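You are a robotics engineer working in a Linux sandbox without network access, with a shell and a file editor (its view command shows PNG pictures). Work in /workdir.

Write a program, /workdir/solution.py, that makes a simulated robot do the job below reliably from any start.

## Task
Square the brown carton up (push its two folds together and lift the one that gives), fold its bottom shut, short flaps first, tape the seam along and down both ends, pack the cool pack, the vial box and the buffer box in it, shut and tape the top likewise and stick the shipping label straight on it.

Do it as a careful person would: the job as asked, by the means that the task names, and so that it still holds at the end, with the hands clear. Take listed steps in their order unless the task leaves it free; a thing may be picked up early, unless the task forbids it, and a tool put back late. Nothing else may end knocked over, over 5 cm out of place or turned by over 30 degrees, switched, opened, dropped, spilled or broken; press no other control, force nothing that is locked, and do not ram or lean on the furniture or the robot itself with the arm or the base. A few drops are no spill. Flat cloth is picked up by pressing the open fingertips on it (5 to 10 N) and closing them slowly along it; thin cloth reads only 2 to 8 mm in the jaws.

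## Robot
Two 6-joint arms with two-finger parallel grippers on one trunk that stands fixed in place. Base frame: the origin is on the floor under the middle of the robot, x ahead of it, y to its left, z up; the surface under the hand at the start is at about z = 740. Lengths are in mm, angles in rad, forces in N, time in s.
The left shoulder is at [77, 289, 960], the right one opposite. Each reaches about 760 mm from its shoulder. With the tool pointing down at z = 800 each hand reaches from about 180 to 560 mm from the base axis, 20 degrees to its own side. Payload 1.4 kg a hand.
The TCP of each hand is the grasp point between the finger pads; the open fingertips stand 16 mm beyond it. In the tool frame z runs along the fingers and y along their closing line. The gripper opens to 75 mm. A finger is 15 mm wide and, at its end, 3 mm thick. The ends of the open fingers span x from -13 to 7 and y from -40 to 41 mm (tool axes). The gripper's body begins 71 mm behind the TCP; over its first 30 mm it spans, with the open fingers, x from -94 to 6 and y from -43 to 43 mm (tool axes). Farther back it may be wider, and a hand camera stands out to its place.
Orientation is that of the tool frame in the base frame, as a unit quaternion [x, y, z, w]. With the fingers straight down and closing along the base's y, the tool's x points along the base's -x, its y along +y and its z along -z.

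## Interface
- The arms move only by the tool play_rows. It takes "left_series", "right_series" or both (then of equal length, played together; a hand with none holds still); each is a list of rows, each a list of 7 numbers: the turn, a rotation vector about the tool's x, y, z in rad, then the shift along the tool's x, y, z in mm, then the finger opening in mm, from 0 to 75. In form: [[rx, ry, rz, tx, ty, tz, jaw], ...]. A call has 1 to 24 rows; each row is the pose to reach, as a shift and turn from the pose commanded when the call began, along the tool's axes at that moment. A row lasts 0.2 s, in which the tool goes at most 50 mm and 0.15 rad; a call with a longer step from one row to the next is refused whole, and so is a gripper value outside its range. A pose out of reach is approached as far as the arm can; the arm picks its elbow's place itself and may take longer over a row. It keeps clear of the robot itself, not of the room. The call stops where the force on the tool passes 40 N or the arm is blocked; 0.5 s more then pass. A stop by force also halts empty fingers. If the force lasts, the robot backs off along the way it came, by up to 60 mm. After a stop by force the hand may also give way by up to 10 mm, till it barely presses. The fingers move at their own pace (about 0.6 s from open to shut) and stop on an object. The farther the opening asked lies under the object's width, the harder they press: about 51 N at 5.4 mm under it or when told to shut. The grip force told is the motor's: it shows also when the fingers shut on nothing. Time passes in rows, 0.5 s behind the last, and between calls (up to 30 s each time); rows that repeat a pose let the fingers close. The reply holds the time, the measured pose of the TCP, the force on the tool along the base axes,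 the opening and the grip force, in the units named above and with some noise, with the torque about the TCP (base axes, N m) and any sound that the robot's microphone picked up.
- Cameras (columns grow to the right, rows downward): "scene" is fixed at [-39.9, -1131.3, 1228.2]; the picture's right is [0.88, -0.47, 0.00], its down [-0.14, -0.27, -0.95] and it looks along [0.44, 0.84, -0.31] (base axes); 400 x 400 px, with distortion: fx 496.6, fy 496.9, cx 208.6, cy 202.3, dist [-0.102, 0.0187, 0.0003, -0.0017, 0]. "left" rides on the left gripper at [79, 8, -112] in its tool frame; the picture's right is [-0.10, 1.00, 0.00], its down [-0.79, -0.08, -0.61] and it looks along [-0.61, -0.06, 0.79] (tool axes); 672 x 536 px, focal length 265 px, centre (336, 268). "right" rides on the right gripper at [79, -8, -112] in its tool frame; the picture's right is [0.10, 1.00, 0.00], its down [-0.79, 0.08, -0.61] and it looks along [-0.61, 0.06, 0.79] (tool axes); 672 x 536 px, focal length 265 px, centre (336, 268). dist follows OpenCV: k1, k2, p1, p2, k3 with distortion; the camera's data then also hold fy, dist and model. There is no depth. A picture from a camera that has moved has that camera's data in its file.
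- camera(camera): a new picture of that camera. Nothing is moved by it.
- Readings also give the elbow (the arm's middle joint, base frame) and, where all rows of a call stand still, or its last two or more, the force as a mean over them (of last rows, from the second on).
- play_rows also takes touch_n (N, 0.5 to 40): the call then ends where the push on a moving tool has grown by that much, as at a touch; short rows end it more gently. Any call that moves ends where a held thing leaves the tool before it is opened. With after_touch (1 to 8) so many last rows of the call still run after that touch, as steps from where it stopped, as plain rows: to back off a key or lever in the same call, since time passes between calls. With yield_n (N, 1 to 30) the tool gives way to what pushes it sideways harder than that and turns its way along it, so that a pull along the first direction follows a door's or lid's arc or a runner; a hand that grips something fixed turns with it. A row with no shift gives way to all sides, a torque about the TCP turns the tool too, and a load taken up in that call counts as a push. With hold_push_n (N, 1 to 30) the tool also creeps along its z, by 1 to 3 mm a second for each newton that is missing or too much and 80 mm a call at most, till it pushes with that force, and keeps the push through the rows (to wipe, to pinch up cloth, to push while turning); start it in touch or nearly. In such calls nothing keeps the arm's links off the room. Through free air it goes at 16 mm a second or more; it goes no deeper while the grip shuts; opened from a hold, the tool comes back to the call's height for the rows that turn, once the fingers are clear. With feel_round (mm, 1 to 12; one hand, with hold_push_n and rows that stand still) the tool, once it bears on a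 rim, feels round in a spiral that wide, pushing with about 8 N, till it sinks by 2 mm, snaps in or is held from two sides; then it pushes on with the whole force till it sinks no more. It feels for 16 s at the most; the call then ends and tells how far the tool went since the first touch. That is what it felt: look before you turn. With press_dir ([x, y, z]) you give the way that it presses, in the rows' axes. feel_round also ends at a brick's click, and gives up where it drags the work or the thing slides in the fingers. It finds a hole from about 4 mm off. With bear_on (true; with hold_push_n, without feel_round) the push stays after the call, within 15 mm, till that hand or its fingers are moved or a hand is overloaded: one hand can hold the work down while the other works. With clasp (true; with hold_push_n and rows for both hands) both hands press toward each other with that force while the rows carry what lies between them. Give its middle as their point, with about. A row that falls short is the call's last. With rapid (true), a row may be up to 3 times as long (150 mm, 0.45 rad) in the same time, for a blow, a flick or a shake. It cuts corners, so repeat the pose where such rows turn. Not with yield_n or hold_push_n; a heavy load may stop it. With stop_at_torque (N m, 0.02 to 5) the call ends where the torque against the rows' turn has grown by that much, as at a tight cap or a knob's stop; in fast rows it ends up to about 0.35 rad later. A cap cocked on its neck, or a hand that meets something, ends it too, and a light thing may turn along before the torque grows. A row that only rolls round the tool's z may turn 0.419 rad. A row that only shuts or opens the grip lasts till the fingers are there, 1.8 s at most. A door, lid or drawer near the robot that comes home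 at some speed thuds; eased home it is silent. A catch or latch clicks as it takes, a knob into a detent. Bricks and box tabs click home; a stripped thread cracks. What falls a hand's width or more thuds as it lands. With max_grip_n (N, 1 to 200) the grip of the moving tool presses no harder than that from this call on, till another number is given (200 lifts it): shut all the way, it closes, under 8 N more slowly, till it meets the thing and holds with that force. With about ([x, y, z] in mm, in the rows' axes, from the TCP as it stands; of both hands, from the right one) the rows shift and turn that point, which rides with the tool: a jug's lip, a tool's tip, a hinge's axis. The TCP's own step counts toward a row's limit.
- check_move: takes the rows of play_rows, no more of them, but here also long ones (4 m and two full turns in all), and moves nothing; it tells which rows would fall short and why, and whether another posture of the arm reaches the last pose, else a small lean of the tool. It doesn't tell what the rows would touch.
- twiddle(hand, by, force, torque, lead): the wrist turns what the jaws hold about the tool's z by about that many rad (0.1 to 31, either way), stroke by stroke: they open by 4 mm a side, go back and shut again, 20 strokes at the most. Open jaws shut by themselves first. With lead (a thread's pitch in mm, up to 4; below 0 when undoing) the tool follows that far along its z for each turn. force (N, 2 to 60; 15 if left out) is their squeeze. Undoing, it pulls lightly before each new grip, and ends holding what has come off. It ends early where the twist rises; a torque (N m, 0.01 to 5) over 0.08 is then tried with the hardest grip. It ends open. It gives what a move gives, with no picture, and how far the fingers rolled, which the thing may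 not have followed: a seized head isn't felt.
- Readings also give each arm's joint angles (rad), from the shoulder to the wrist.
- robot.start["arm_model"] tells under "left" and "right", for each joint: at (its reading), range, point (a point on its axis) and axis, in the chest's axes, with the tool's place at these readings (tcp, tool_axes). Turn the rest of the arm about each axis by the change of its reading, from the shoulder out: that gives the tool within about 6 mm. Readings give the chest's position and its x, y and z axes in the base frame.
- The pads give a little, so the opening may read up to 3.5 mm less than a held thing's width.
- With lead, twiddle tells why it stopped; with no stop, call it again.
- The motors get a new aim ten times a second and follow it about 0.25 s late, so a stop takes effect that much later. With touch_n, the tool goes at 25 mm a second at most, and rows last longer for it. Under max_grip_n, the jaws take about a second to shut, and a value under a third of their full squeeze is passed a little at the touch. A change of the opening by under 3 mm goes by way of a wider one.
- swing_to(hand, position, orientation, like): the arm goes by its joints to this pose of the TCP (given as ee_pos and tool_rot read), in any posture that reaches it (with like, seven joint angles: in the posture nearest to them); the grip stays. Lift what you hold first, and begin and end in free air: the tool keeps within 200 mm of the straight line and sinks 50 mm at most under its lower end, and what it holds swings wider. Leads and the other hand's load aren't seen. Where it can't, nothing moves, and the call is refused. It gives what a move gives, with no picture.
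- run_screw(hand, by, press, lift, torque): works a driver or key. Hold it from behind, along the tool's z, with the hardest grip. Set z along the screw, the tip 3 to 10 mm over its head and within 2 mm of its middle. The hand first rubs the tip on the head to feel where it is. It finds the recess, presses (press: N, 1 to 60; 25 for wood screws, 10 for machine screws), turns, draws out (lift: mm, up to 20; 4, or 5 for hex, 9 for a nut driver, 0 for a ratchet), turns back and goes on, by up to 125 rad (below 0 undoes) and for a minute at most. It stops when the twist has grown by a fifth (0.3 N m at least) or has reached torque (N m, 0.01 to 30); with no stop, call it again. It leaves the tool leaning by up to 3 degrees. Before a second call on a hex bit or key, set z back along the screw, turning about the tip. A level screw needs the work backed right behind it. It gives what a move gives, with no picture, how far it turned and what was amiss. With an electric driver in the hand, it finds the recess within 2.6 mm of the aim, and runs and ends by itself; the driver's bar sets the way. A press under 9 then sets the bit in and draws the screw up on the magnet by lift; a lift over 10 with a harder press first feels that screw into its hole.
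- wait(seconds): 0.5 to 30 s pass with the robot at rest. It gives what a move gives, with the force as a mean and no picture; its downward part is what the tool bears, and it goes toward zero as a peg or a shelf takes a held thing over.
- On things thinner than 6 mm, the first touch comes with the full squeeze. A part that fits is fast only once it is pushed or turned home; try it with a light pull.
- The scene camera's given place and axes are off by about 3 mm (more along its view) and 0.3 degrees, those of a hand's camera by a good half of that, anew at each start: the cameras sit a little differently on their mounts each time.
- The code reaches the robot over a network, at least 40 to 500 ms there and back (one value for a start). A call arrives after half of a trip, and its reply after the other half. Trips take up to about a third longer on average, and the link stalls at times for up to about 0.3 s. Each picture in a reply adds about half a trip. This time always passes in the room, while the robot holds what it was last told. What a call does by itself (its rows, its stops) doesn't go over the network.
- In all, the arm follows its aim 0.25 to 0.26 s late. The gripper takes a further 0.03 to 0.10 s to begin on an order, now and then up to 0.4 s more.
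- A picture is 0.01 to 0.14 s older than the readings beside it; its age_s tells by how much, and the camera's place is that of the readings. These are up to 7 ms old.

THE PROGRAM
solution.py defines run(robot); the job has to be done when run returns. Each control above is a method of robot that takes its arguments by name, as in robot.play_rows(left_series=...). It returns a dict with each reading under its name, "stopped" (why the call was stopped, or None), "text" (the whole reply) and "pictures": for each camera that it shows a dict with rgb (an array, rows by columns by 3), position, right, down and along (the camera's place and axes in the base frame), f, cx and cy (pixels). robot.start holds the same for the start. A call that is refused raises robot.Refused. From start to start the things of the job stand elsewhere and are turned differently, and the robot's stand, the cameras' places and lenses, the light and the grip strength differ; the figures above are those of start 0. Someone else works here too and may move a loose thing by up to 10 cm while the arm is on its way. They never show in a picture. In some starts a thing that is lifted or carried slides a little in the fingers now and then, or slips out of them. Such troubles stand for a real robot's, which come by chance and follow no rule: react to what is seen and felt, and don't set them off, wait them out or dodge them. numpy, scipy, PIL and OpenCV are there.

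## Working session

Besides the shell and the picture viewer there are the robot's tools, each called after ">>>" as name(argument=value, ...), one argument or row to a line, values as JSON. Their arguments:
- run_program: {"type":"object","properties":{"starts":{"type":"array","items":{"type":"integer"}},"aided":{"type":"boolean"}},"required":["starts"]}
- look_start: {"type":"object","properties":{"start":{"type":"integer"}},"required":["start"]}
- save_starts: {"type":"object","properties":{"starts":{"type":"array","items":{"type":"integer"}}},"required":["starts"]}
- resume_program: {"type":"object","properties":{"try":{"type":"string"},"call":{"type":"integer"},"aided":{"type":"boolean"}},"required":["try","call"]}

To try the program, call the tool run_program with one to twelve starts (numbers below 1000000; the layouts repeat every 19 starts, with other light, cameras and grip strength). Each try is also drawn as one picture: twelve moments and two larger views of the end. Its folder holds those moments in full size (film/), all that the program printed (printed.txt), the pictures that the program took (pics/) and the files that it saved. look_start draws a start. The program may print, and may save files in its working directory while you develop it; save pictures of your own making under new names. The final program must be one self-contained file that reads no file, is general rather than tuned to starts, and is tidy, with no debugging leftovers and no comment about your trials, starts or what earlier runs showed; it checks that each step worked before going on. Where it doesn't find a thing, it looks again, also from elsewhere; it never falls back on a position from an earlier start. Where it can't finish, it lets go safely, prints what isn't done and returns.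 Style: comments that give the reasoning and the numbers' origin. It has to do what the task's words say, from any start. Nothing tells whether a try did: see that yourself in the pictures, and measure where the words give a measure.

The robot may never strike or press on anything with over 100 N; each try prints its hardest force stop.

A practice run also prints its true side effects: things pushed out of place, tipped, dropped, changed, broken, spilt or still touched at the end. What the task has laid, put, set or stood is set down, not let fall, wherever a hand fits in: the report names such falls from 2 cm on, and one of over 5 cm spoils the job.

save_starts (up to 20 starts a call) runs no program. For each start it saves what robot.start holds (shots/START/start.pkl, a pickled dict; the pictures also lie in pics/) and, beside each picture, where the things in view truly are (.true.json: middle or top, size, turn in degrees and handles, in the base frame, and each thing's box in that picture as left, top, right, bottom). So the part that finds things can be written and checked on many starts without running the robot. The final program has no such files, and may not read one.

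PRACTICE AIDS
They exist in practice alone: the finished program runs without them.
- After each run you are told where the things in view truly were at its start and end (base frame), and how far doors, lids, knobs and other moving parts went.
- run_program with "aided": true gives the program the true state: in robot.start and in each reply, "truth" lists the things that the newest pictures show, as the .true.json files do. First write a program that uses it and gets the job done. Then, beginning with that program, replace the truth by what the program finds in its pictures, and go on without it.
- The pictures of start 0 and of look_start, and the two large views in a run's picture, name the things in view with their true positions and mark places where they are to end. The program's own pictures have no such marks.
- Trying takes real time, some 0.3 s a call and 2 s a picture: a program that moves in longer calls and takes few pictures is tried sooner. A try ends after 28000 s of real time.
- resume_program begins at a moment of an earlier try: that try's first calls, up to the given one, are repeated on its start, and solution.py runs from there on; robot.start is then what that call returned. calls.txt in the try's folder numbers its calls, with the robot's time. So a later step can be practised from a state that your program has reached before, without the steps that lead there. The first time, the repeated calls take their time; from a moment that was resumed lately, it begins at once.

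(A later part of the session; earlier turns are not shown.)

```bash
cd /workdir; cat src/d_shapes.py src/e_calibration.py
```

```text
# -------------------------------------------------------------------- shapes

class Shape:
    """Convex solids of one colour whose place follows from the parameters x: x, y, yaw, the
    height over the nominal one, and any more that a kind of shape adds."""
    colour = 'card'
    enough = 0.6    # the share of its outline that has to be found

    def __init__(self, frame, *more):
        self.x = np.r_[frame.p[:2], frame.yaw, 0.0, more]
        self.spread = np.r_[30, 30, 0.3, 0.3, [0.3] * len(more)]
        self.support = 0.0      # the share of its outline that the last fit found in the pictures

    @property
    def frame(self):
        return Pose((*self.x[:2], TABLE + self.x[3]), rz(self.x[2]))

    def parts(self):
        raise NotImplementedError

    def solids(self):
        frame = self.frame
        return [frame @ part for part in self.parts()]

    def bounds(self):
        """The room that it takes up, as the arguments of Blocks in its own frame."""
        points = np.vstack(self.parts())
        return [(points.min(axis=0), points.max(axis=0))]

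    def gaps(self, balls):
        frame = self.frame
        return np.min([Block(frame, *bound).gaps(balls) for bound in self.bounds()], axis=0)

    def gap(self, balls):
        return self.gaps(balls).min()

    def balls(self):
        return np.vstack([Block(Pose(), *bound).balls() for bound in self.bounds()])

    def moved(self, frame):
        other = copy.copy(self)
        other.x = np.r_[frame.p[:2], frame.yaw, frame.p[2] - TABLE, self.x[4:]]
        return other


# The carton: 220 x 150 x 101 mm inside, of 3.5 mm board. Its long flaps hinge 50.7 mm from the
# middle plane and its short ones 47 mm, so that they lie under the long ones; all are 76 mm long.
LONG, SHORT, BOARD, FLAP = 110.0, 75.0, 3.5, 75.8
LONG_HINGE, SHORT_HINGE = 50.7, 47.0
LEFT_FOLD, RIGHT_FOLD = 111.5, -261.5


class Flat(Shape):
    """The flat carton. Its frame lies under the long wall that rests on the table, with y
    toward the fold at that wall's end."""

    @property
    def middle(self):
        return self.frame @ Pose((0, -SHORT, 0))

    def parts(self):
        def panel(half, a, b):      # a, b: y and middle height of its two ends
            return np.array([(x, y, z + up) for x in (-half, half) for y, z in (a, b) for up in (-1.75, 1.75)])
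        wall, long_end, short_end = LONG_HINGE, LONG_HINGE + FLAP, SHORT_HINGE + FLAP
        return [panel(wall, (LEFT_FOLD, 3.5), (-40, 10.6)), panel(wall, (-40, 10.6), (RIGHT_FOLD, 9)),
                panel(long_end, (107, 1.75), (-107, 1.75)), panel(long_end, (-43, 10.6), (-257, 10.6)),
                panel(short_end, (107, 5.3), (-37, 10.4)), panel(short_end, (-113, 1.9), (-257, 7))]


class Box(Shape):
    """The squared carton, with y along it. More parameters: its skew, and the angles of the
    upper left, right, near and far flaps (0 upright, pi / 2 shut). It stands on its open lower
    flaps ('stilts'), on a shut end ('upright'), or lies on a long wall with the upper end
    toward the robot ('lying') or, with the far end shut, likewise ('lying shut')."""

    def __init__(self, frame, stance, flaps=(0, 0, 0, 0)):
        super().__init__(frame, 0.0, *flaps)
        self.stance = stance
        self.spread[4:] = 0.1, 0.15, 0.15, 0.15, 0.15

    @property
    def middle(self):
        height = {'stilts': LONG_HINGE + FLAP, 'upright': LONG_HINGE + 1.5}.get(self.stance, SHORT * np.cos(self.x[4]) + BOARD)
        return self.frame + height * Z

    @property
    def lid(self):
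        """The middle of the upper end, on the face of its shut flaps."""
        return self.middle + (LONG_HINGE + 3) * Z

    def parts(self):
        u, v = SHORT + BOARD, LONG + BOARD
        parts = [corners((-u, -v, -LONG_HINGE), (u, v, LONG_HINGE - 1))]
        ends = [(1, self.x[5:])] + [(-1, np.zeros(4))] * (self.stance in ('stilts', 'lying'))
        for up, angles in ends:
            for (out, reach, half, hinge), angle in zip(
                    ((Y, LONG, SHORT - 3, SHORT_HINGE), (-Y, LONG, SHORT - 3, SHORT_HINGE),
                     (-X, SHORT, LONG - 3, LONG_HINGE), (X, SHORT, LONG - 3, LONG_HINGE)), angles):
                along, face = up * np.cos(angle) * Z - np.sin(angle) * out, np.cos(angle) * out + up * np.sin(angle) * Z
                basis = np.array([along, face, np.cross(out, Z)])
                parts.append(reach * out + up * hinge * Z + corners((0, 0, -half), (FLAP, BOARD, half)) @ basis)
        shear = np.array([[np.cos(self.x[4]), 0, 0], [np.sin(self.x[4]), 1, 0], [0, 0, 1]])
        turn = ry(-np.pi / 2) if self.stance.startswith('lying') else np.eye(3)
        return [part @ shear @ turn.T + (self.middle.p - self.frame.p) for part in parts]


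# Length, width and height as they lie at first; the colour of the outline and the one to search for.
ITEMS = {'cool pack': ((113, 55, 24), 'blue', 'blue'), 'vial box': ((105, 52, 40), 'white', 'purple'),
         'buffer box': ((85, 46, 36), 'yellow or dark', 'yellow')}


class Item(Shape):
    enough, weight, balance = 0.4, 1.0, np.zeros(3)

    def __init__(self, frame, name, size=None):
        super().__init__(frame)
        self.name, self.size, self.colour = name, vec(*(size or ITEMS[name][0])), ITEMS[name][1]
        self.width = self.size[1]

    def parts(self):
        return [corners(self.size * (-0.5, -0.5, 0), self.size * (0.5, 0.5, 1))]

    def bounds(self):
        # The cool pack's cap stands out of one of its ends by 9 mm.
        size = self.size + 18 * (self.size == 113)
        return [(size * (-0.5, -0.5, 0), size * (0.5, 0.5, 1))]


def drum(centre, radius, low, high):
    turn = np.arange(20) * np.pi / 10
    return np.array([(centre[0] + radius * np.cos(a), centre[1] + radius * np.sin(a), z) for a in turn for z in (low, high)])


class Gun(Shape):
    """The red hub and handle of the tape gun as it lies on its side, with x from handle to roller."""
    colour = 'red'
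    name, width = 'tape gun', 22.0
    HUB, ROLLER = vec(37, 8, 54), vec(143, -52, 29)
    weight, balance = 6.0, vec(15, -5, 25)      # N, from the arm's sag under it; and where that acts

    def parts(self):
        return [drum(self.HUB, 37, 53, 54), corners((-152, -27, 13), (-24, -9, 45))]

    def bounds(self):
        return [((37, 8, 0), (37, 8, 58), 55), ((-152, -28, 0), (-24, -7, 45)), ((-45, -25, 0), (0, 25, 5)),
                ((80, -45, 0), (115, 0, 54)), ((115, -64, 0), (155, -28, 54))]


class Label(Shape):
    """The label on its feeder; x runs along it from the end that stands free."""
    colour = 'paper'
    HEIGHT = 75.0

    def parts(self):
        return [corners((-57, -38, self.HEIGHT - 0.1), (57, 38, self.HEIGHT))]

    def bounds(self):
        return [((-34, -60, 0), (86, 60, self.HEIGHT)), ((-57, -38, self.HEIGHT - 3), (0, 38, self.HEIGHT))]


def outline(view, solids):
    """Points on the solids' common outline, each as a blend of two corners, with its outward normal."""
    cover, found, first = np.zeros((HIGH, WIDE), np.uint8), [], 0
    for solid in solids:
        pixels, near = np.clip(view.project(solid), -9000, 9000), view.depth(solid) < 20
        hull = cv2.convexHull(pixels.astype(np.float32), returnPoints=False).ravel()
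        cv2.fillConvexPoly(cover, np.round(pixels[hull] * 8).astype(np.int32), 1, shift=3)
        for a, b in zip(hull, np.roll(hull, -1)):
            count = min(int(np.linalg.norm(pixels[b] - pixels[a]) / 5 + 0.5), 60)
            if count and not (near[a] or near[b]):
                normal = unit(pixels[b] - pixels[a])[::-1] * (1, -1)
                found += [(first + a, first + b, (k + 0.5) / count, *normal) for k in range(count)]
        first += len(solid)
    found = np.reshape(found, (-1, 5))
    blend = np.zeros((len(found), first))
    blend[np.arange(len(found)), found[:, 0].astype(int)] = 1 - found[:, 2]
    blend[np.arange(len(found)), found[:, 1].astype(int)] = found[:, 2]
    pixels, normals = view.project(blend @ np.vstack(solids)), found[:, 3:]
    keep = ((pixels > 4) & (pixels < (WIDE - 5, HIGH - 5))).all(axis=1)
    for out, blocked in ((2.5, cover > 0), (0, view.hidden)):
        column, row = np.round(pixels[keep] + out * normals[keep]).astype(int).T
        keep[keep] = ~blocked[row, column]
    return blend[keep], pixels[keep], normals[keep]


def outline_misses(view, shape, reach):
    """How far (pixels) the shape's outline lies beyond the colour's edge, where one is within
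    reach; the derivatives of that by the parameters and by the view's turn and shift; and the
    number of outline points in sight."""
    solids = shape.solids()
    blend, pixels, normals = outline(view, solids)
    if not len(pixels):
        return np.zeros(0), np.zeros((0, len(shape.x))), np.zeros((0, 6)), 0
    steps = np.arange(-int(2 * reach) - 5, int(2 * reach) + 6) / 2
    lines = (pixels[:, None] + normals[:, None] * steps[:, None]).astype(np.float32)
    sure, contrast, hidden = (cv2.remap(image, lines, None, cv2.INTER_LINEAR, borderMode=cv2.BORDER_REPLICATE)
                              for image in (*view.tone(shape.colour), view.hidden.astype(np.float32)))
    fall = np.maximum(contrast[:, 3:-7] - contrast[:, 7:-3], 0)
    real = (sure[:, :-10] - sure[:, 10:] > 0.45) & (hidden[:, :-10] + hidden[:, 10:] == 0)
    fall = fall * real
    best = (fall * np.exp(-(steps[5:-5] / reach) ** 2)).argmax(axis=1)
    around = fall * (np.abs(np.arange(fall.shape[1]) - best[:, None]) <= 3)
    around = np.maximum(around - 0.5 * around.max(axis=1, keepdims=True), 0)
    found = around.sum(axis=1) > 0
    miss = -(around[found] @ steps[5:-5]) / around[found].sum(axis=1)

    here = np.vstack(solids)
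    points, normals = blend[found] @ here, normals[found]
    local = (points - view.pose.p) @ view.pose.R
    by_point = np.c_[normals, -(normals * local[:, :2]).sum(axis=1) / local[:, 2]] @ view.pose.R.T * view.f / local[:, 2:]
    by_shape = np.zeros((len(miss), len(shape.x)))
    for k in range(len(shape.x)):
        shape.x[k] += 1e-3
        by_shape[:, k] = (by_point * (blend[found] @ (np.vstack(shape.solids()) - here))).sum(axis=1) * 1e3
        shape.x[k] -= 1e-3
    by_view = np.c_[np.cross(by_point, points - view.pose.p) / 1000, -by_point]
    return miss, by_shape, by_view, len(pixels)


def fit(shape, views, reaches=(24, 16, 10, 6, 4, 3, 3)):
    """Moves the shape onto its outline in the views, and notes how much of that it finds. Each
    view may be off by a little of its own: 2 mrad and 0.7 mm."""
    first, count = shape.x.copy(), len(shape.x)
    for reach in reaches:
        normal, gradient = np.diag(shape.spread ** -2.0), (shape.x - first) / shape.spread ** 2
        good = total = 0
        for view in views:
            miss, by_shape, by_view, seen = outline_misses(view, shape, reach)
            weight = 0.5 / (1 + (2.5 * miss / reach) ** 2) / max(1, reach / 4)
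            slopes = np.c_[by_shape, by_view]
            both, pull = slopes.T @ (slopes * weight[:, None]), slopes.T @ (weight * miss)
            share = np.linalg.solve(both[count:, count:] + np.diag([1 / 4] * 3 + [2] * 3), both[count:, :count]).T
            normal += both[:count, :count] - share @ both[count:, :count]
            gradient += pull[:count] - share @ pull[count:]
            good, total = good + (np.abs(miss) < 2.5).sum(), total + seen
        shape.x -= np.linalg.solve(normal, gradient)
    shape.support = good / max(total, 25)
    return shape


# --------------------------------------------------------------- calibration
# The readings come from the motors, and the hands truly stand some degrees off them. The errors
# of both arms are fitted so that the rays to matching spots of any two pictures meet, and, once
# things of known size have been found on the table, so that their outlines fit too.

ERROR_MEAN = np.r_[np.zeros(7), -8, np.zeros(13), 4, 4, np.zeros(10), 1.5, 1.5, 3]
ERROR_SPREAD = np.r_[[3] * 3, [1.5] * 3, [12] * 3, [20] * 3, [12] * 3, [50] * 3, [2] * 3, [4] * 3, [2.5] * 12]


def match_spots(views):
    """For all pairs of views: the two views' numbers and the rays, in the cameras' axes."""
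    sift = cv2.SIFT_create(1200, contrastThreshold=0.015)
    found = []
    for view in views:
        spots, codes = sift.detectAndCompute(cv2.cvtColor(view.rgb, cv2.COLOR_RGB2GRAY), (~view.hidden).astype(np.uint8))
        if len(spots) < 10:
            found.append(None)
        else:   # OpenCV's doubled first octave shifts its spots by a quarter pixel.
            found.append((view.rays(np.array([spot.pt for spot in spots]) - 0.25),
                          np.sqrt(codes / codes.sum(axis=1, keepdims=True))))
    pairs = []
    for i, j in itertools.combinations([k for k in range(len(views)) if found[k]], 2):
        like = found[i][1] @ found[j][1].T
        best, two = like.argmax(axis=1), np.partition(like, -2, axis=1)[:, -2:]
        sure = (like.argmax(axis=0)[best] == np.arange(len(best))) & (1 - two[:, 1] < 0.6 * (1 - two[:, 0]))
        if sure.sum() >= 6:
            pairs.append(np.c_[np.tile((i, j), (sure.sum(), 1)), found[i][0][sure], found[j][0][best[sure]]])
    if not pairs:
        raise Failed('the hand cameras see nothing in common')
    return np.vstack(pairs)


def ray_misses(views, pairs):
    """By how many pixels each pair of rays misses, the derivatives of that by each view's turn
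    (mrad) and shift (mm), and whether the rays meet in front of both cameras."""
    i, j = pairs[:, :2].astype(int).T
    places, turns = np.array([view.pose.p for view in views]), np.array([view.pose.R for view in views])
    a, b = np.einsum('nij,nj->ni', turns[i], pairs[:, 2:5]), np.einsum('nij,nj->ni', turns[j], pairs[:, 5:])
    base = places[j] - places[i]
    across_a, across_b, normal = np.cross(base, a), np.cross(b, base), np.cross(a, b)
    scale = views[0].f / np.sqrt((across_a ** 2 + across_b ** 2).sum(axis=1) + 1e-9)
    volume = (base * normal).sum(axis=1)
    by_base = normal - base * (volume / (base * base).sum(axis=1))[:, None]
    slopes = np.c_[np.cross(a, across_b) / 1000, -by_base, np.cross(b, across_a) / 1000, by_base] * scale[:, None]
    columns = np.c_[6 * i[:, None] + np.arange(6), 6 * j[:, None] + np.arange(6)]
    matrix = sparse.csr_matrix((slopes.ravel(), columns.ravel(), np.arange(0, slopes.size + 1, 12)),
                               shape=(len(pairs), 6 * len(views)))
    ahead = ((across_a * normal).sum(axis=1) > 0) & ((across_b * normal).sum(axis=1) < 0)
    return volume * scale, matrix, ahead


def error_slopes(body, views):
    """The derivatives of each view's turn and shift by the errors of both arms."""
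    slopes = np.zeros((len(views), 6, 2, 36))
    for side, arm in enumerate(body.arms.values()):
        for k in range(36):
            arm.errors.x[k] += 0.1
            for i, view in enumerate(views):
                if view.arm is arm:
                    pose = arm.errors.tool(view.q, view.lean, view.weight) @ arm.errors.mount()
                    turn = pose.R @ view.pose.R.T
                    slopes[i, :, side, k] = 10 * np.r_[1000 * turn[(2, 0, 1), (1, 2, 0)], pose.p - view.pose.p]
            arm.errors.x[k] -= 0.1
    return slopes.reshape(6 * len(views), 72)


def calibrate(body, views, pairs, shapes=(), scales=(30, 15, 8, 4, 2, 1.5, 1, 1, 1)):
    """Refines the arms' errors and the shapes together, at ever finer scales (pixels).
    Returns the median miss of the rays."""
    arms, count = list(body.arms.values()), 6 * len(views)
    edges = np.cumsum([0] + [len(shape.x) for shape in shapes])
    total = edges[-1]
    for step, scale in enumerate(scales):
        if step % 3 == 0:
            chain_rule = linalg.block_diag(error_slopes(body, views), np.eye(total))
        normal, gradient = np.zeros((count + total,) * 2), np.zeros(count + total)
        miss, slopes, ahead = ray_misses(views, pairs)
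        # Neighbouring spots and outline points share their errors, so each counts for less than one.
        weight = np.where(ahead | (scale > 3), 0.1, 0) / (1 + (miss / scale) ** 2)
        normal[:count, :count] = (slopes.T @ slopes.multiply(weight[:, None])).toarray()
        gradient[:count] = slopes.T @ (weight * miss)
        for shape, first in zip(shapes, edges + count):
            for i, view in enumerate(views):
                off, by_shape, by_view, _ = outline_misses(view, shape, 2 * scale + 1.5)
                slopes, at = np.c_[by_view, by_shape], np.r_[6 * i + np.arange(6), first + np.arange(len(shape.x))]
                weight = 0.3 / (1 + (off / scale) ** 2)
                normal[np.ix_(at, at)] += slopes.T @ (slopes * weight[:, None])
                gradient[at] += slopes.T @ (weight * off)
        normal, gradient = chain_rule.T @ normal @ chain_rule, chain_rule.T @ gradient
        spread = np.concatenate([ERROR_SPREAD] * 2 + [shape.spread for shape in shapes])
        drift = np.r_[np.concatenate([arm.errors.x - ERROR_MEAN for arm in arms]), np.zeros(total)]
        # Pictures cannot tell a shift or turn of everything along the table. The hands are
        # within some millimetres of their readings on the whole, which settles that.
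        for side, arm in enumerate(arms):
            at = slice(36 * side, 36 * side + 36)
            off, slopes = home_offset(arm)
            normal[at, at] += slopes.T @ slopes / 16
            gradient[at] += slopes.T @ off / 16
        change = -np.linalg.solve(normal + np.diag(spread ** -2.0), gradient + drift / spread ** 2)
        for side, arm in enumerate(arms):
            arm.errors.x += change[36 * side:36 * side + 36]
        for shape, first in zip(shapes, edges + 72):
            shape.x += change[first:first + len(shape.x)]
        for view in views:
            view.update()
    return np.median(np.abs(miss))


def home_offset(arm):
    """True less read TCP in the middle of the arm's range, and its derivatives by the errors."""
    q = inverse(arm.hand, Pose((350, 150 * SIDE[arm.hand], 900), DOWN))
    here, slopes = arm.tool(q).p, np.zeros((3, 36))
    for k in range(36):
        arm.errors.x[k] += 0.1
        slopes[:, k] = 10 * (arm.tool(q).p - here)
        arm.errors.x[k] -= 0.1
    return here - forward(arm.hand, q).p, slopes
```

```bash
cd /workdir; cat src/f_finding.py src/g_looking.py src/h_handling.py
```

```text
# ------------------------------------------------------------ finding things

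def patches(mask, points, smallest):
    """The connected patches of a mask with at least so many mm², the largest first, as xy points."""
    labels, count = ndimage.label(mask)
    cell = np.linalg.norm(points[1, 0] - points[0, 0]) ** 2
    sizes = np.bincount(labels.ravel(), minlength=count + 1)[1:] * cell
    return [points[labels == k + 1][:, :2] for k in np.argsort(-sizes) if sizes[k] >= smallest]


def oblong(patch):
    """The frame (x along it) and the sides of the least rectangle round a patch."""
    centre, sides, angle = cv2.minAreaRect(patch.astype(np.float32))
    return Pose((*centre, TABLE), rz(rad(angle + 90 * (sides[1] > sides[0])))), sorted(sides, reverse=True)


def closed(mask, cells):
    return cv2.morphologyEx(mask.astype(np.uint8), cv2.MORPH_CLOSE, np.ones((cells, cells))) > 0


def nearest(views, point, count):
    """The views that show a point best."""
    def merit(view):
        seen = view.sample(view.rgb, plane(Pose(point), (-60, -60), (61, 61), 30))[1].mean()
        sight = view.pose.p - point
        return seen * sight[2] / np.linalg.norm(sight) ** 2
    return sorted(views, key=merit, reverse=True)[:count]


def best_fit(guesses, views, least_support, **options):
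    shapes = [fit(guess, nearest(views, guess.frame.p, 5), **options) for guess in guesses]
    return max((shape for shape in shapes if shape.support >= least_support), key=lambda shape: shape.support, default=None)


def find_flat(views):
    grid = whole_table(8)
    mask = cv2.morphologyEx(np.uint8(vote(views, 'card', grid) > 0.55), cv2.MORPH_OPEN, np.ones((9, 9))) > 0
    for patch in patches(mask, grid, 30000)[:1]:
        # Things that touch it may spoil the patch, so lay its known size over that at all angles.
        cells = patch[::7]
        def cover(yaw):
            local = cells @ rz(yaw)[:2, :2]
            middle = np.median(local, axis=0)
            return (np.abs(local - middle) < (125, 185)).all(axis=1).sum(), rz(yaw)[:2, :2] @ middle
        yaw = max(rad(np.arange(-90, 90)), key=lambda yaw: cover(yaw)[0])
        middle = Pose((*cover(yaw)[1], TABLE), rz(yaw))
        flat = best_fit([Flat(middle @ Pose((0, 75, 0)))], views, 0.35)
        if flat is None:
            return None
        # The slits between the upper flaps lie 35 mm off the middle, toward the left fold.
        middle = flat.frame @ Pose((0, -75, 12))
        def slit(frame):
            grid = plane(frame, (-120, 23), (121, 48), 1)
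            shade = [view.sample(view.rgb[..., 0], grid) for view in nearest(views, frame.p, 6)]
            rows = np.vstack([light[seen.all(axis=1) & (np.abs(np.arange(-120, 121)) > 56)] for light, seen in shade]) + 1.0
            return np.mean(1 - rows[:, 8:17].min(axis=1) / np.median(rows, axis=1)) if len(rows) else 0
        middle = max((middle, middle @ Pose(R=rz(np.pi))), key=slit)
        return fit(Flat(middle @ Pose((0, 75, 0))), nearest(views, middle.p, 8), (6, 4, 3))
    return None


def find_item(name, views, faces=1):
    """The item as it lay at first or, after a fall, on any of its three faces; or None."""
    (length, width, height), _, colour = ITEMS[name]
    grid = whole_table(height)
    mask = closed(vote(views, colour, grid) > 0.5, 5)
    best = None
    for patch in patches(mask, grid, 250 if colour == 'purple' else 900)[:2]:
        frame, _ = oblong(patch)
        # The vial box is found by its stripe, which runs along one edge.
        shifts = (-21, 21) if colour == 'purple' else (0,)
        for size in ((length, width, height), (length, height, width), (width, height, length))[:faces]:
            guesses = [Item(frame @ Pose((0, shift, 0)), name, size) for shift in shifts]
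            item = best_fit(guesses, views, 0.3, reaches=(14, 10, 7, 5, 4, 3))
            if item and (best is None or item.support > best.support + 0.12):
                best = item
    return best


def find_gun(views):
    grid = whole_table(45)
    red = patches(vote(views, 'red', grid) > 0.5, grid, 900)[:4]
    guesses = []
    for hub, handle in itertools.permutations(red, 2):
        way = hub.mean(axis=0) - handle.mean(axis=0)
        if 80 < np.linalg.norm(way) < 170 and oblong(handle)[1][0] / oblong(handle)[1][1] > oblong(hub)[1][0] / oblong(hub)[1][1]:
            turn = rz(np.arctan2(way[1], way[0]) - np.arctan2(26, 125))
            guesses.append(Gun(Pose(np.r_[hub.mean(axis=0), TABLE] - turn @ Gun.HUB, turn)))
    return best_fit(guesses, views, 0.4)


def find_label(views):
    """White paper that has the feeder's dark top round three of its sides."""
    grid = whole_table(Label.HEIGHT)
    paper, dark = (vote(views, colour, grid).astype(np.float32) for colour in ('paper', 'dark'))
    x, y = np.meshgrid(*[np.arange(-100, 101, 2.0)] * 2, indexing='ij')
    options = []
    for yaw in rad(np.arange(-60, 61, 5)):
        along, across = np.cos(yaw) * x + np.sin(yaw) * y, np.cos(yaw) * y - np.sin(yaw) * x
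        inner = (np.abs(along) < 57) & (np.abs(across) < 38)
        rim = (along > -25) & (along < 80) & (np.abs(across) < 56) & ~inner
        score = sum(cv2.filter2D(image, -1, np.float32(mask / mask.sum()), borderType=cv2.BORDER_CONSTANT)
                    for image, mask in ((paper, inner), (dark, rim)))
        at = np.unravel_index(score.argmax(), score.shape)
        options.append((score[at], Pose(grid[at], rz(yaw))))
    score, frame = max(options, key=lambda option: option[0])
    return best_fit([Label(frame)], views, 0.35, reaches=(8, 6, 4, 3, 3)) if score > 0.9 else None


def find_box(views, stance, flaps):
    """The squared carton, from the patch that all views see as cardboard a little over the table."""
    grid = whole_table(40)
    mask = cv2.morphologyEx(np.uint8(vote(views, 'card', grid) > 0.8), cv2.MORPH_OPEN, np.ones((15, 15))) > 0
    guesses = [Box(Pose((*np.median(patch, axis=0), TABLE), rz(yaw)), stance, flaps)
               for patch in patches(mask, grid, 12000)[:2] for yaw in rad(np.arange(-75, 90, 30))]
    return best_fit(guesses, views, 0.5, reaches=(40, 30, 24, 16, 10, 6, 4, 3))


def find_leaflet(views, pairs):
    """The leaning plane that holds the most of the matched spots behind the work."""
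    pairs = pairs[np.abs(ray_misses(views, pairs)[0]) < 1.5]
    places, turns = np.array([view.pose.p for view in views]), np.array([view.pose.R for view in views])
    i, j = pairs[:, :2].astype(int).T
    a, b = np.einsum('nij,nj->ni', turns[i], pairs[:, 2:5]), np.einsum('nij,nj->ni', turns[j], pairs[:, 5:])
    normal = np.cross(a, b)
    square = (normal ** 2).sum(axis=1)
    spots = (places[i] + a * ((np.cross(places[j] - places[i], b) * normal).sum(axis=1) / (square + 1e-9))[:, None])[square > 0.04]
    spots = spots[((spots > (450, -600, TABLE + 15)) & (spots < (950, 600, TABLE + 290))).all(axis=1)]
    best = 40, None
    for turn in (rz(yaw) @ ry(lean) for yaw in rad(np.arange(-40, 41)) for lean in rad(np.arange(14, 38, 2))):
        counts = np.histogram(spots @ turn[:, 0], np.arange(-300, 900, 3))[0]
        counts = counts[1:] + counts[:-1]
        best = max(best, (counts.max(), (turn, 3 * counts.argmax() - 297)), key=lambda option: option[0])
    if best[1] is None:
        return None
    turn, depth = best[1]
    local = spots @ turn
    across = np.percentile(local[np.abs(local[:, 0] - depth) < 4, 1], (1, 99))
    # It is 420 mm wide and 300 mm long up its slope, and its foot stands out by 10 mm.
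    foot = turn @ (depth, across.mean(), (TABLE - turn[2, 0] * depth) / turn[2, 2])
    half = max(210, 420 - np.ptp(across) / 2 - 20)
    return Block(Pose(foot, turn), (-10, -half, -100), (150, half, 305))


class Ground:
    """Where things may be put: the table, where it is bare or only the job's things stand on it."""

    def __init__(self, views, things):
        self.grid = whole_table()
        cells = np.c_[self.grid.reshape(-1, 3), np.zeros(self.grid[..., 0].size)]
        taken = np.min([thing.gaps(cells) for thing in things], axis=0).reshape(self.grid.shape[:2]) < 25
        bare = cv2.morphologyEx(np.uint8(vote(views, 'table', self.grid) > 0.3), cv2.MORPH_OPEN, np.ones((5, 5))) > 0
        labels, _ = ndimage.label(bare | taken)
        bare &= labels == np.bincount(labels[labels > 0]).argmax()
        table = np.zeros(bare.shape, np.uint8)
        cv2.fillConvexPoly(table, cv2.convexHull(cv2.findNonZero(np.uint8(bare))), 1)
        # Whatever else stands there shows edges from all sides, even if it has the table's colour.
        free = (table > 0) & closed(taken | bare & (vote(views, 'smooth', self.grid) > 0.12), 7)
        labels, _ = ndimage.label(~free)
        free |= (np.bincount(labels.ravel()) < 150)[labels]
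        self.room = 2 * ndimage.distance_transform_edt(np.pad(free, 1))[1:-1, 1:-1]

    def gap(self, balls):
        return ndimage.map_coordinates(self.room, (balls[:, :2] - self.grid[0, 0, :2]).T / 2, order=0).min()


# ------------------------------------------------------------- looking again

def vantage(body, arm, target, eye):
    """A free pose, well within reach, from which the camera sees the target from about there."""
    options = []
    for back in (0, 40, 90, 150):
        place = eye + back * unit(arm_base(arm.hand) + (220, 0, 130) - eye)
        for roll in rad(np.arange(-105, 106, 15)):
            pose = aimed(arm, place, target, roll)
            q = arm.joints(pose)
            if joint_room(q) > 0.15 and q[1] > -0.6:
                options.append((min(joint_room(q), 0.5) - 0.1 * abs(roll) - back / 200, pose, q))
    for _, pose, q in sorted(options, key=lambda option: -option[0]):
        if clearance(body, arm, q, OPEN) > 20:
            return pose
    return None


def look(body, sights):
    """Pictures by the hands' cameras ({arm: (target, eye)}), as far as the arms get there."""
    poses = {arm: vantage(body, arm, vec(*target), vec(*eye)) for arm, (target, eye) in sights.items()}
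    poses = {arm: pose for arm, pose in poses.items() if pose}
    if poses:
        travel(body, poses, OPEN)
    return [snap_view(body, arm) for arm in poses]


def look_round(body, point, distance, arms):
    """Pictures of a point from two sides, by these arms or the nearer of them."""
    views = []
    arms = [arm for arm in arms if point[1] * arm.side > -130] or arms[:1]
    for turn in (0.5, -0.4)[:3 - len(arms)]:
        ways = {arm: rz(-turn * arm.side) @ unit((arm_base(arm.hand) - point) * (1, 1, 0)) for arm in arms}
        views += look(body, {arm: (point, point + distance * unit(0.55 * way + Z)) for arm, way in ways.items()})
    return views


def find(name, views, faces=1):
    finders = {'carton': find_flat, Gun.name: find_gun, 'label': find_label}
    return finders[name](views) if name in finders else find_item(name, views, faces)


def search(body, name, near, arms, faces=1):
    """Looks for a thing round a point, and then over the whole table."""
    places = [near] + [vec(430, y, TABLE) for y in sorted((-450, -150, 150, 380), key=lambda y: abs(y - near[1]))]
    for place in places:
        views = look_round(body, place, 330, arms)
        thing = find(name, views, faces) if views else None
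        if thing:
            return thing
    raise Failed(f'the {name} is not to be seen')


def refind(body, name, views, arms):
    """Measures a thing anew in these views. If it has been moved, these arms search for it."""
    old = body.things[name]
    thing = fit(old.moved(old.frame), views)
    if thing.support < thing.enough:
        thing = search(body, name, old.frame.p, arms, 3 if name in ITEMS else 1)
    body.things[name] = thing
    return thing


SHUT = (np.pi / 2,) * 4


def view_box(body, arms, second=False):
    """Pictures of the carton from above its ends, or else from farther forward."""
    middle = body.things['carton'].middle.p
    shift = vec(-170, 170, 230) if second else vec(-70, 290, 190)
    return look(body, {arm: (middle + 15 * Z, middle + shift * (1, arm.side, 1)) for arm in arms})


def measure(body, *guesses):
    """Looks at the squared carton with both hands and takes the guess that fits best, or
    searches for it in these stances. Returns it and the pictures."""
    body.things['carton'], views = guesses[0], []
    for second in (False, True):
        views += view_box(body, body.both, second)
        box = max((fit(guess.moved(guess.frame), views) for guess in guesses), key=lambda box: box.support)
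        if box.support > 0.75:
            break
    if box.support < box.enough:
        found = [find_box(views, guess.stance, guess.x[5:]) for guess in guesses]
        box = max([box] + [other for other in found if other], key=lambda box: box.support)
    if box.support < 0.5:
        raise Failed('the carton does not stand as it should')
    body.things['carton'] = box
    return box, views


# ------------------------------------------------------ picking and putting

def free_arms(body, arm):
    """This arm, and the other one unless that holds or presses on something."""
    other = body.arms[OTHER[arm.hand]]
    return [arm] + [other] * (not other.thing and not other.push.any())


def pick(body, name, arm, grip, jaw=OPEN, force=200):
    """Lifts a thing by a grip (the tool's pose in its frame), after a last look from above it.
    Returns False, with the hand clear, if the thing is no longer where the grip was planned."""
    planned = body.things[name]
    travel(body, {arm: arm.eased(planned.frame @ grip + 100 * Z)}, jaw)
    thing = refind(body, name, [snap_view(body, arm)], free_arms(body, arm))
    if max(thing.frame.gap(planned.frame) / vec(15, 0.2)) > 1 or thing.width != planned.width:
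        return False
    pose = thing.frame @ grip
    body.move({arm: [arm.eased(pose + 50 * Z, 0.03)]}, jaws={arm: jaw})
    body.settle(arm)
    body.move({arm: [pose]}, 12)
    body.settle(arm, tries=2)
    body.fingers(arm, 0, 5, max_grip_n=force)
    if abs(arm.width - thing.width) > 6:
        body.fingers(arm, jaw, max_grip_n=200)
        body.move({arm: [arm.eased(pose + 100 * Z)]})
        return False
    # The fingers have centred the thing between them.
    grasp = arm.pose.inv() @ thing.frame
    arm.hold(body.things.pop(name), grasp + Y * (grip.inv().p[1] - grasp.p[1]))
    body.move({arm: [pose + 3 * Z, arm.eased(pose + 24 * Z, 0.03)]}, 7)
    body.move({arm: [arm.eased(pose + 70 * Z)]}, 20)
    check_hold(arm)
    return True


def check_hold(arm):
    if arm.width < arm.thing.width - 8:
        raise Failed(f'the {arm.thing.name} has slipped out')


def put(body, arm, frame, jaw=OPEN):
    """Sets the held thing down at a frame on the table and draws the hand up."""
    pose = arm.carrying(frame)
    travel(body, {arm: arm.eased(pose + 70 * Z)})
    body.move({arm: [arm.eased(pose + 25 * Z, 0.03)]}, 20)
    body.settle(arm, within=2, tries=2)
    body.move({arm: [pose - Z]}, 6)
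    check_hold(arm)
    body.things[arm.thing.name] = arm.thing.moved(frame)
    arm.hold()
    body.fingers(arm, 0, 2)     # the table takes the weight over before the fingers open
    body.fingers(arm, jaw, 4, max_grip_n=200)
    body.move({arm: [arm.eased(pose + 50 * Z, 0.03), arm.eased(pose + 100 * Z)]})


def slide_rows(poses, way, press, pull):
    """Rows that bring fingertips down on something, draw it along and come up again."""
    first, last, down = poses[0], poses[-1], -press * Z
    return ([(first + up * Z, share * down) for up, share in ((6, 0), (1, 0.2), (0, 0.6), (0, 1), (0, 1))]
            + [(pose, down + pull * way) for pose in poses[1:] + [last] * 2]
            + [(last + up * Z, share * down) for up, share in ((0, 1), (0, 0.4), (12, 0), (30, 0))])


def slide(body, ways, press, pull, jaw):
    """Draws a thing along under the fingertips ({arm: poses}). They hold on card about twice as
    well as that does on the table."""
    travel(body, {arm: arm.eased(poses[0] + 60 * Z) for arm, poses in ways.items()}, jaw)
    body.move({arm: [poses[0] + 14 * Z] for arm, poses in ways.items()}, 15)
    body.settle(*ways)
    body.press({arm: (TIP, slide_rows(poses, unit(poses[-1].p - poses[0].p), press, pull)) for arm, poses in ways.items()})
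    body.move({arm: [arm.eased(poses[-1] + 70 * Z)] for arm, poses in ways.items()})


def back_off(body, arm):
    """Lets up any pressure and draws a hand back along its fingers and up, as far as it gets."""
    for way in (-25 * arm.meant.R[:, 2] + 10 * Z, 50 * Z, 50 * Z):
        try:
            body.move({arm: [arm.eased(arm.meant + way)]}, 15)
        except Failed:
            pass


def let_go(body):
    """After a failure: gets both hands clear and empty. A thing still held goes back where it
    was taken from, and one that has slipped out is looked for."""
    for arm in body.both:
        if clearance(body, arm, arm.goal) < 25 or arm.push.any():
            back_off(body, arm)
    for arm in body.both:
        thing = arm.thing
        if thing and arm.width > thing.width - 8:
            put(body, arm, thing.frame)
        elif thing:
            under = arm.pose @ arm.grasp
            arm.hold()
            body.things[thing.name] = thing.moved(Pose((*under.p[:2], TABLE), rz(under.yaw)))
            body.fingers(arm, OPEN, max_grip_n=200)
    rest(body, *body.both)
```

```bash
cd /workdir; cat src/i_carton.py
```

```text
# ------------------------------------------------------------- squaring up

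def drag(body, goal):
    """Slides the flat carton's middle toward a goal under a fingertip of each hand, turning it
    by 50 degrees at most."""
    start = body.things['carton'].middle
    end = start.toward(goal, min(1, rad(50) / (start.gap(goal)[1] + 1e-9)))
    across = start.R.T @ rz(-wrap(end.yaw - start.yaw) / 2) @ Y * 105
    count = int(max(start.gap(end) / vec(10, 0.05))) + 2
    ways = {}
    for arm in body.both:
        places = [start.toward(end, t) @ (across * arm.side) + 8 * Z for t in np.linspace(0, 1, count)]
        farthest = max(places, key=lambda place: np.linalg.norm(place - arm_base(arm.hand)))
        turn = arm.eased(Pose(farthest + 40 * Z, leaning(12 * arm.side, 5)), 0.25).R
        ways[arm] = [pointing(Pose(), place, turn) for place in places]
    slide(body, ways, 5, 2.5, 0)
    body.things['carton'] = Flat(end @ Pose((0, SHORT, 0)))


# Squaring is told for the carton's frame F and the angle (degrees) of its end walls to the
# table. One hand is a stop at the lower fold; the other raises the opposite fold toward it.
# `side` is the stop's side.
FINGER_EDGE = vec(-28, 0, -2)   # a point on the fingers' slanted back edges


def stop_pose(F, side, lean=45.0, shift=(0, 0, 0)):
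    return pointing(F, (vec(3, 116, -1) + shift) * (1, side, 1), leaning(side * lean))


def poke_pose(F, place):
    return pointing(F, place, leaning(6, 8))


def fold_place(angle, stop=LEFT_FOLD):
    """Where the upper fold is, with the lower one at y = stop."""
    return vec(3, stop - 2 * LONG - 2 * SHORT * np.cos(rad(angle)), BOARD + 2 * SHORT * np.sin(rad(angle)))


def fold_force(angle):
    """What turns the creases, aimed ever more downward so that the carton needs no stop at last."""
    return vec(0, np.interp(angle, (25, 35, 50, 70, 90, 105, 120, 150), (13, 11, 8, 6, 4, 2.5, 1.5, 0)),
               -np.interp(angle, (10, 25, 50, 70, 90, 105, 120, 150), (2, 3, 4, 5, 7, 9, 9, 7)))


def raise_pose(F, side, angle, off=0.0, stop=LEFT_FOLD):
    place = (fold_place(angle, stop) + (-3, -3 - off, 2)) * (1, side, 1)
    return pointing(F, place, outward(-side, np.interp(angle, (30, 105, 150), (20, -8, -12))), FINGER_EDGE)


def set_stop(body, F, side):
    """Presses the stopping hand's fingertips on the table beside the fold; returns where the fold will lie."""
    arm = body.left if side > 0 else body.right
    body.move({arm: [stop_pose(F, side)]}, 4)
    body.press({arm: (TIP, [(stop_pose(F, side), -force * Z) for force in (0, 6, 12)])})
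    return side * (F.inv() @ arm.pose @ TIP)[1] - 5


def against_stop(body, F, side, point, rows, leans=45.0):
    """Plays rows (pose, force in F) of the pushing hand while the stop takes up the push."""
    stop, pusher = body.both[::int(side)]
    body.press({pusher: (point, [(pose, F.R @ force) for pose, force in rows]),
                stop: (TIP, [(stop_pose(F, side, lean), F.R @ (0, -0.7 * force[1], -12))
                             for (_, force), lean in zip(rows, np.broadcast_to(leans, len(rows)))])})


def push_folds_together(body, F):
    """Squeezes the flat carton between its folds and lifts the right one till it gives.
    Returns where the left fold lies."""
    left, right = body.both
    travel(body, {left: stop_pose(F, 1, shift=(0, 4, 60)), right: poke_pose(F, (3, -280, 60))}, 0)
    body.move({left: [stop_pose(F, 1, shift=(0, 4, 13))], right: [poke_pose(F, (3, -280, 12))]}, 15)
    body.settle(left, right)
    body.move({right: [poke_pose(F, (3, -272, 1))]}, 4)
    stop = set_stop(body, F, 1)

    def squeeze(lifts, forces):
        """The right fold, lifted by so many degrees about the left one, is pushed toward that."""
        spans = [rx(-rad(lift)) @ (0, -376, 0) for lift in lifts]
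        against_stop(body, F, 1, TIP, [(poke_pose(F, span + (3, stop, 1)), -unit(span) * force)
                                       for span, force in zip(spans, forces)])
        return np.linalg.norm(left.pose @ TIP - right.pose @ TIP)

    squeeze([0] * 4, (0, 3, 6, 9))
    squeeze(np.linspace(0, 8, 8), [10] * 8)
    span = squeeze([8] * 3, (13, 16, 16))
    for force in range(19, 35, 3):
        last, span = span, squeeze(8 + vec(1.5, 3, 1.5, 0, -1.5, 0), [force] * 6)
        if span < last - 4:
            break
    else:
        raise Failed('the folds do not give')
    # A first bend that stays, so that the fingers' back edges get hold of the fold.
    stop = (F.inv() @ left.pose @ TIP)[1] - 5
    for angles, shares in ((np.linspace(25, 46, 7), np.ones(7)), (np.linspace(43, 12, 8), np.linspace(0.6, 0, 8))):
        against_stop(body, F, 1, TIP, [(poke_pose(F, fold_place(angle, stop) + (0, -6, -4)), fold_force(angle) * share)
                                       for angle, share in zip(angles, shares)])
    body.move({right: [poke_pose(F, fold_place(12, stop) + (0, -25, 10))]})
    return stop


def raise_walls(body, F, side, stop, start, peak):
    """Pushes the upper fold from its present angle to a peak beyond square, and lets it spring back."""
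    still, pusher = body.both[::int(side)]

    def rows(angles, shares=1.0):
        return [(raise_pose(F, side, angle, 0, stop), fold_force(angle) * (1, side, 1) * share)
                for angle, share in zip(angles, np.broadcast_to(shares, len(angles)))]

    body.move({pusher: [raise_pose(F, side, start, 22, stop) + 15 * Z]}, jaws={pusher: 50})
    body.move({pusher: [raise_pose(F, side, start, off, stop) for off in (22, 6)]}, 8)
    against_stop(body, F, side, FINGER_EDGE, rows([start] * 4, (0.2, 0.4, 0.6, 0.7)))
    angles = np.linspace(start + 2, 108, int((108 - start) / 3) + 1)
    against_stop(body, F, side, FINGER_EDGE, rows(angles), np.interp(angles, (70, 100), (45, 50)))
    # From here on the wall leans over the stop, so that has to go.
    body.move({still: [stop_pose(F, side, lean, shift) for lean, shift in
                       ((50, (0, 25, 8)), (50, (0, 80, 50)), (30, (0, 130, 140)))]}, 20)
    back = np.linspace(peak, 84, 18)
    for part in (rows(np.linspace(110, peak, 16)), rows(back, np.interp(back, (95, peak), (0, 0.7)))):
        body.press({pusher: (FINGER_EDGE, [(pose, F.R @ force) for pose, force in part])})
    body.move({pusher: [pusher.meant + F.R @ (0, -side * out, up) for out, up in ((20, 20), (60, 70))]})


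def bend_again(body, box, peak):
    """Pushes the lying carton's walls to a peak angle against the way that they lean."""
    side = -np.sign(box.x[4])
    F, start = box.frame @ Pose((0, -SHORT * np.sin(box.x[4]), 0)), 87 - deg(abs(box.x[4]))
    still, pusher = body.both[::int(side)]
    travel(body, {still: stop_pose(F, side, shift=(0, 20, 50)), pusher: raise_pose(F, side, start, 30) + 40 * Z}, 0)
    body.move({still: [stop_pose(F, side, shift=(0, 6, 13))]}, 15)
    body.settle(still, pusher)
    raise_walls(body, F, side, set_stop(body, F, side), start, peak)


# --------------------------------------------------------- tipping and turning

NEXT_STANCE = {'lying': 'stilts', 'stilts': 'lying shut', 'lying shut': 'upright'}
# Where the end walls are clasped, from their middles, so that the hands' roots stay off the table.
CLASP_SHIFT = {'lying': vec(0, 0, 22), 'stilts': vec(-20, 0, 0), 'lying shut': vec(-18, 0, 22)}


def clasp_pose(arm, box, goal, share, gap=0.0, lift=0.0):
    """Both open fingertips on an end wall, a share of the way through the quarter turn from box
    to goal. The wrists lean 32 degrees up and swing from -56 to 34 degrees, which their joints allow."""
    angle = share * np.pi / 2
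    between = box.frame.toward(goal.frame, share)
    height = (box.middle.p[2] - TABLE) * np.cos(angle) + (goal.middle.p[2] - TABLE) * np.sin(angle) + lift
    wrist = ry(angle - rad(56)) @ (0, arm.side * np.cos(rad(32)), np.sin(rad(32)))
    place = ry(angle) @ CLASP_SHIFT[box.stance] + (0, arm.side * (LONG + BOARD + gap), height)
    return pointing(between, place, axes(-wrist, -arm.side * Y), vec(-9, 0, 16))


def tip(body, goal):
    """Clasps the carton between both hands and turns it a quarter, its near side up."""
    box = body.things['carton']

    def squeeze(rows):
        body.press({arm: (TIP, [(clasp_pose(arm, box, goal, share, gap, lift),
                                 box.frame.toward(goal.frame, share).R @ (0, -arm.side * force, 0))
                                for share, gap, lift, force in rows]) for arm in body.both})

    travel(body, {arm: clasp_pose(arm, box, goal, 0, 30, 90) for arm in body.both}, OPEN)
    body.move({arm: [clasp_pose(arm, box, goal, 0, gap) for gap in (22, 12)] for arm in body.both}, 22)
    body.settle(*body.both)
    squeeze([(0, gap, 0, force) for gap, force in ((6, 0), (2, 0), (0, 2), (0, 4), (0, 6), (0, 7), (0, 7))])
    body.things['carton'] = goal
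    squeeze([(0, 0, lift, 7) for lift in (8, 16, 22)] + [(share, 0, 22, 7) for share in np.linspace(0.04, 1, 21)])
    squeeze([(1, 0, lift, 7) for lift in (15, 9, 4, 0, -3, -3)]
            + [(1, gap, 0, force) for gap, force in ((0, 4), (0, 1), (5, 0), (15, 0), (22, 0))])
    body.move({arm: [clasp_pose(arm, box, goal, 0.75, 45, 60) + (goal.frame.p - box.frame.p) / 4] for arm in body.both})


def steer_pose(arm, lid, point, normal, off=0.0, up=0.0):
    """The shut fingers reaching 24 mm below a wall's upper edge and touching that at a point of
    the lid; the right hand takes the opposite point."""
    normal = lid.R @ normal * arm.side
    point = lid @ (point * arm.side) + normal * off + up * Z
    turn = arm.eased(Pose(point, leaning(25 * arm.side)), 0.25).R
    ends, roots = np.stack([finger_corners(0, side).reshape(2, 4, 3) for side in (-1, 1)], axis=1).reshape(2, 8, 3) @ turn.T
    level = ends[:, 2].min() + 24
    rim = ends + (roots - ends) * ((level - ends[:, 2]) / (roots - ends)[:, 2])[:, None]
    place = point - rim.mean(axis=0)
    return Pose(place - normal * ((place + np.vstack([ends, rim]) - point) @ normal).min(), turn)


def steer(body, place, turn, point, normal):
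    """Turns the shut carton and slides it to a place, squeezed with 4.5 N between two fingertips."""
    box = body.things['carton']
    end = box.moved(Pose(place, rz(box.frame.yaw + turn)))

    def squeeze(rows):
        lids = [box.lid.toward(end.lid, t) for t, _, _ in rows]
        body.press({arm: (TIP, [(steer_pose(arm, lid, point, normal, off), -force * arm.side * unit(lid.R @ (unit(point) + normal)))
                                for lid, (_, off, force) in zip(lids, rows)]) for arm in body.both})

    travel(body, {arm: steer_pose(arm, box.lid, point, normal, 25, 60) for arm in body.both}, 0)
    body.move({arm: [steer_pose(arm, box.lid, point, normal, *way) for way in ((18, 30), (15, 0))] for arm in body.both}, 15)
    body.settle(*body.both, within=2, tries=2)
    count = int(max(box.frame.gap(end.frame) / vec(8, 0.075))) + 6
    body.things['carton'] = end
    squeeze([(0, off, force) for off, force in ((8, 0), (3, 0), (0, 1), (0, 3), (0, 4.5))]
            + [(t, 0, 4.5) for t in np.r_[np.linspace(0, 1, count), 1, 1]])
    squeeze([(1, off, force) for off, force in ((0, 2), (2, 0), (8, 0), (15, 0))])
    body.move({arm: [steer_pose(arm, end.lid, point, normal, 25, 60)] for arm in body.both}, 20)


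LONG_WALLS, END_WALLS = (vec(SHORT + BOARD, 38, 0), X), (vec(-25, LONG + BOARD, 0), Y)


# ------------------------------------------------------------------- folding

def hinge_frame(box):
    return box.middle + SHORT_HINGE * Z


def fold_short_flaps(body, peak):
    """Bends both short flaps in to a peak angle (degrees), with the fingertips 52 mm from the creases."""
    B, point = hinge_frame(body.things['carton']), vec(4, 0, 15)

    def at(arm, angle, off=0.0):
        place = rx(arm.side * rad(angle)) @ (0, arm.side * (BOARD + off), 52) + (0, arm.side * LONG, 0)
        return pointing(B, place, outward(arm.side, np.interp(angle, (100, 150), (32, 22))), point)

    def bend(angles, share):
        body.press({arm: (point, [(at(arm, angle), B.R @ rx(arm.side * rad(min(angle, 110))) @ (-arm.side * Y)
                                   * share * np.interp(angle, (0, 45), (0.5, 3))) for angle in angles]) for arm in body.both})

    clear = {arm: arm.eased(at(arm, 0, 35) + 20 * Z) for arm in body.both}
    travel(body, clear, 30)
    body.move({arm: [at(arm, 0, 15)] for arm in body.both}, 15)
    body.settle(*body.both)
    bend(np.linspace(0, 70, 16), 1)
    bend(np.linspace(70, peak, int((peak - 70) / 5) + 2), 1)
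    bend(np.linspace(peak, peak - 70, 12), 0)
    body.move({arm: [pose] for arm, pose in clear.items()})


def bar_axes(azimuth, slope, roll):
    """The shut fingers' slanted back edge as a bar that points this way (degrees)."""
    return rz(rad(azimuth)) @ ry(rad(slope)) @ rx(rad(roll)) @ ry(-rad(45)) @ axes(-Z, X)


# The points of the fingers that bear on the long flaps' edges, and on the short flaps.
FLAP_POINT, BAR_POINT = {'left': vec(-37, 0, -11), 'right': vec(6, 10, -16)}, vec(-50, 0, -24)


def flap_pose(arm, B, angle, off=0.0):
    """The left hand on the near long flap's edge, or the right one on the far flap's. At last
    the left one's fingers lie across the seam."""
    if arm.hand == 'left':
        along, turn = 68, bar_axes(np.interp(angle, (65, 88), (-128, -135)), np.interp(angle, (45, 72, 88), (17, 12, 4)),
                                   np.interp(angle, (50, 80), (35, 28)))
    else:
        along, turn = -10, ry(-rad(np.interp(angle, (45, 72), (39, 43)))) @ rx(rad(40)) @ axes(-Z, -Y)
    edge = ry(-rad(angle)) @ (2, 0, FLAP) + (SHORT + 0.3 * off, along, LONG_HINGE - SHORT_HINGE + off)
    return pointing(B, edge * (-arm.side, 1, 1), turn, FLAP_POINT[arm.hand])


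def flap_force(arm, B, angle):
    """Mostly downward, so that the table's friction holds the carton."""
    right = arm.hand == 'right'
    return B.R @ (arm.side * np.interp(angle, (0, 12, 30, 50, 75), (2, 4.5 + right, 3 + right, 2, 0)), 0,
                  -np.interp(angle, (0, 30, 50, 75, 90), (8, 8, 6, 6, 5 if right else 16)) - right)


def bar_pose(B, up, along=0.0):
    """The right hand's fingers lying along the seam, over both short flaps."""
    return pointing(B, (2, 8 + along, up), rz(rad(22)) @ rx(rad(45)) @ axes(-Z, Y), BAR_POINT)


def fold_long_flaps(body, hold_short):
    """Shuts both long flaps and leaves the left hand lying on them. With hold_short the right hand
    first keeps the short flaps down till the near long flap is over them."""
    B, (left, right) = hinge_frame(body.things['carton']), body.both
    extra = {arm: np.zeros(3) for arm in body.both}

    def touch(*arms):
        body.press({arm: (FLAP_POINT[arm.hand], [(flap_pose(arm, B, 0, off), flap_force(arm, B, 0) * share * (share, 1, 1))
                                                 for off, share in ((8, 0), (3, 0.1), (0, 0.4), (0, 0.7), (0, 1))]) for arm in arms})

    def bend(angles, *arms):
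        body.follow({arm: (FLAP_POINT[arm.hand], [(flap_pose(arm, B, angle), flap_force(arm, B, angle)) for angle in angles])
                     for arm in arms}, extra)

    def beside(arm):
        return arm.eased(flap_pose(arm, B, 0, 30) + (0, 100 * arm.side, 15))

    def above(arm):
        return [arm.eased(flap_pose(arm, B, 0, 28)), flap_pose(arm, B, 0, 14)]

    if hold_short:
        travel(body, {left: beside(left), right: right.eased(bar_pose(B, 85, -170))}, 0)
        body.move({left: above(left), right: [right.eased(bar_pose(B, 75, -30)), bar_pose(B, 45)]}, 20)
        body.settle(left, right)
        body.press({right: (BAR_POINT, [(bar_pose(B, up), -np.interp(up, (-18, 25), (9, 0)) * Z) for up in np.linspace(40, -18, 10)])})
        touch(left)
        bend(np.linspace(2, 44, 13), left)
        body.move({right: [bar_pose(B, 0), bar_pose(B, 12, -5), bar_pose(B, 16, -110),
                           right.eased(bar_pose(B, 30, -190)), right.eased(bar_pose(B, 85, -200))]}, 15)
        travel(body, {right: beside(right)})
        body.move({right: above(right)}, 20)
        body.settle(right)
        touch(right)
        bend(np.linspace(2, 44, 10), right)
    else:
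        travel(body, {arm: beside(arm) for arm in body.both}, 0)
        body.move({arm: above(arm) for arm in body.both}, 20)
        body.settle(left, right)
        touch(left, right)
        bend(np.r_[np.linspace(2, 20, 6), np.linspace(24, 44, 6)], left, right)
    bend(np.linspace(48, 76, 9), left, right)
    angles = np.r_[np.linspace(78, 90, 6), 90, 90]
    body.press({left: (FLAP_POINT['left'], [(flap_pose(left, B, angle), flap_force(left, B, angle)) for angle in angles]),
                right: (FLAP_POINT['right'], [(flap_pose(right, B, min(angle, 82)), -4 * Z) for angle in angles])})
    body.press({right: (TIP, [(flap_pose(right, B, 82, off), -force * Z) for off, force in ((0, 2), (5, 0), (15, 0), (30, 0))])})
    body.things['carton'].x[5:] = SHUT
    body.move({right: [right.eased(right.meant + (0, -160, 40))]})
```

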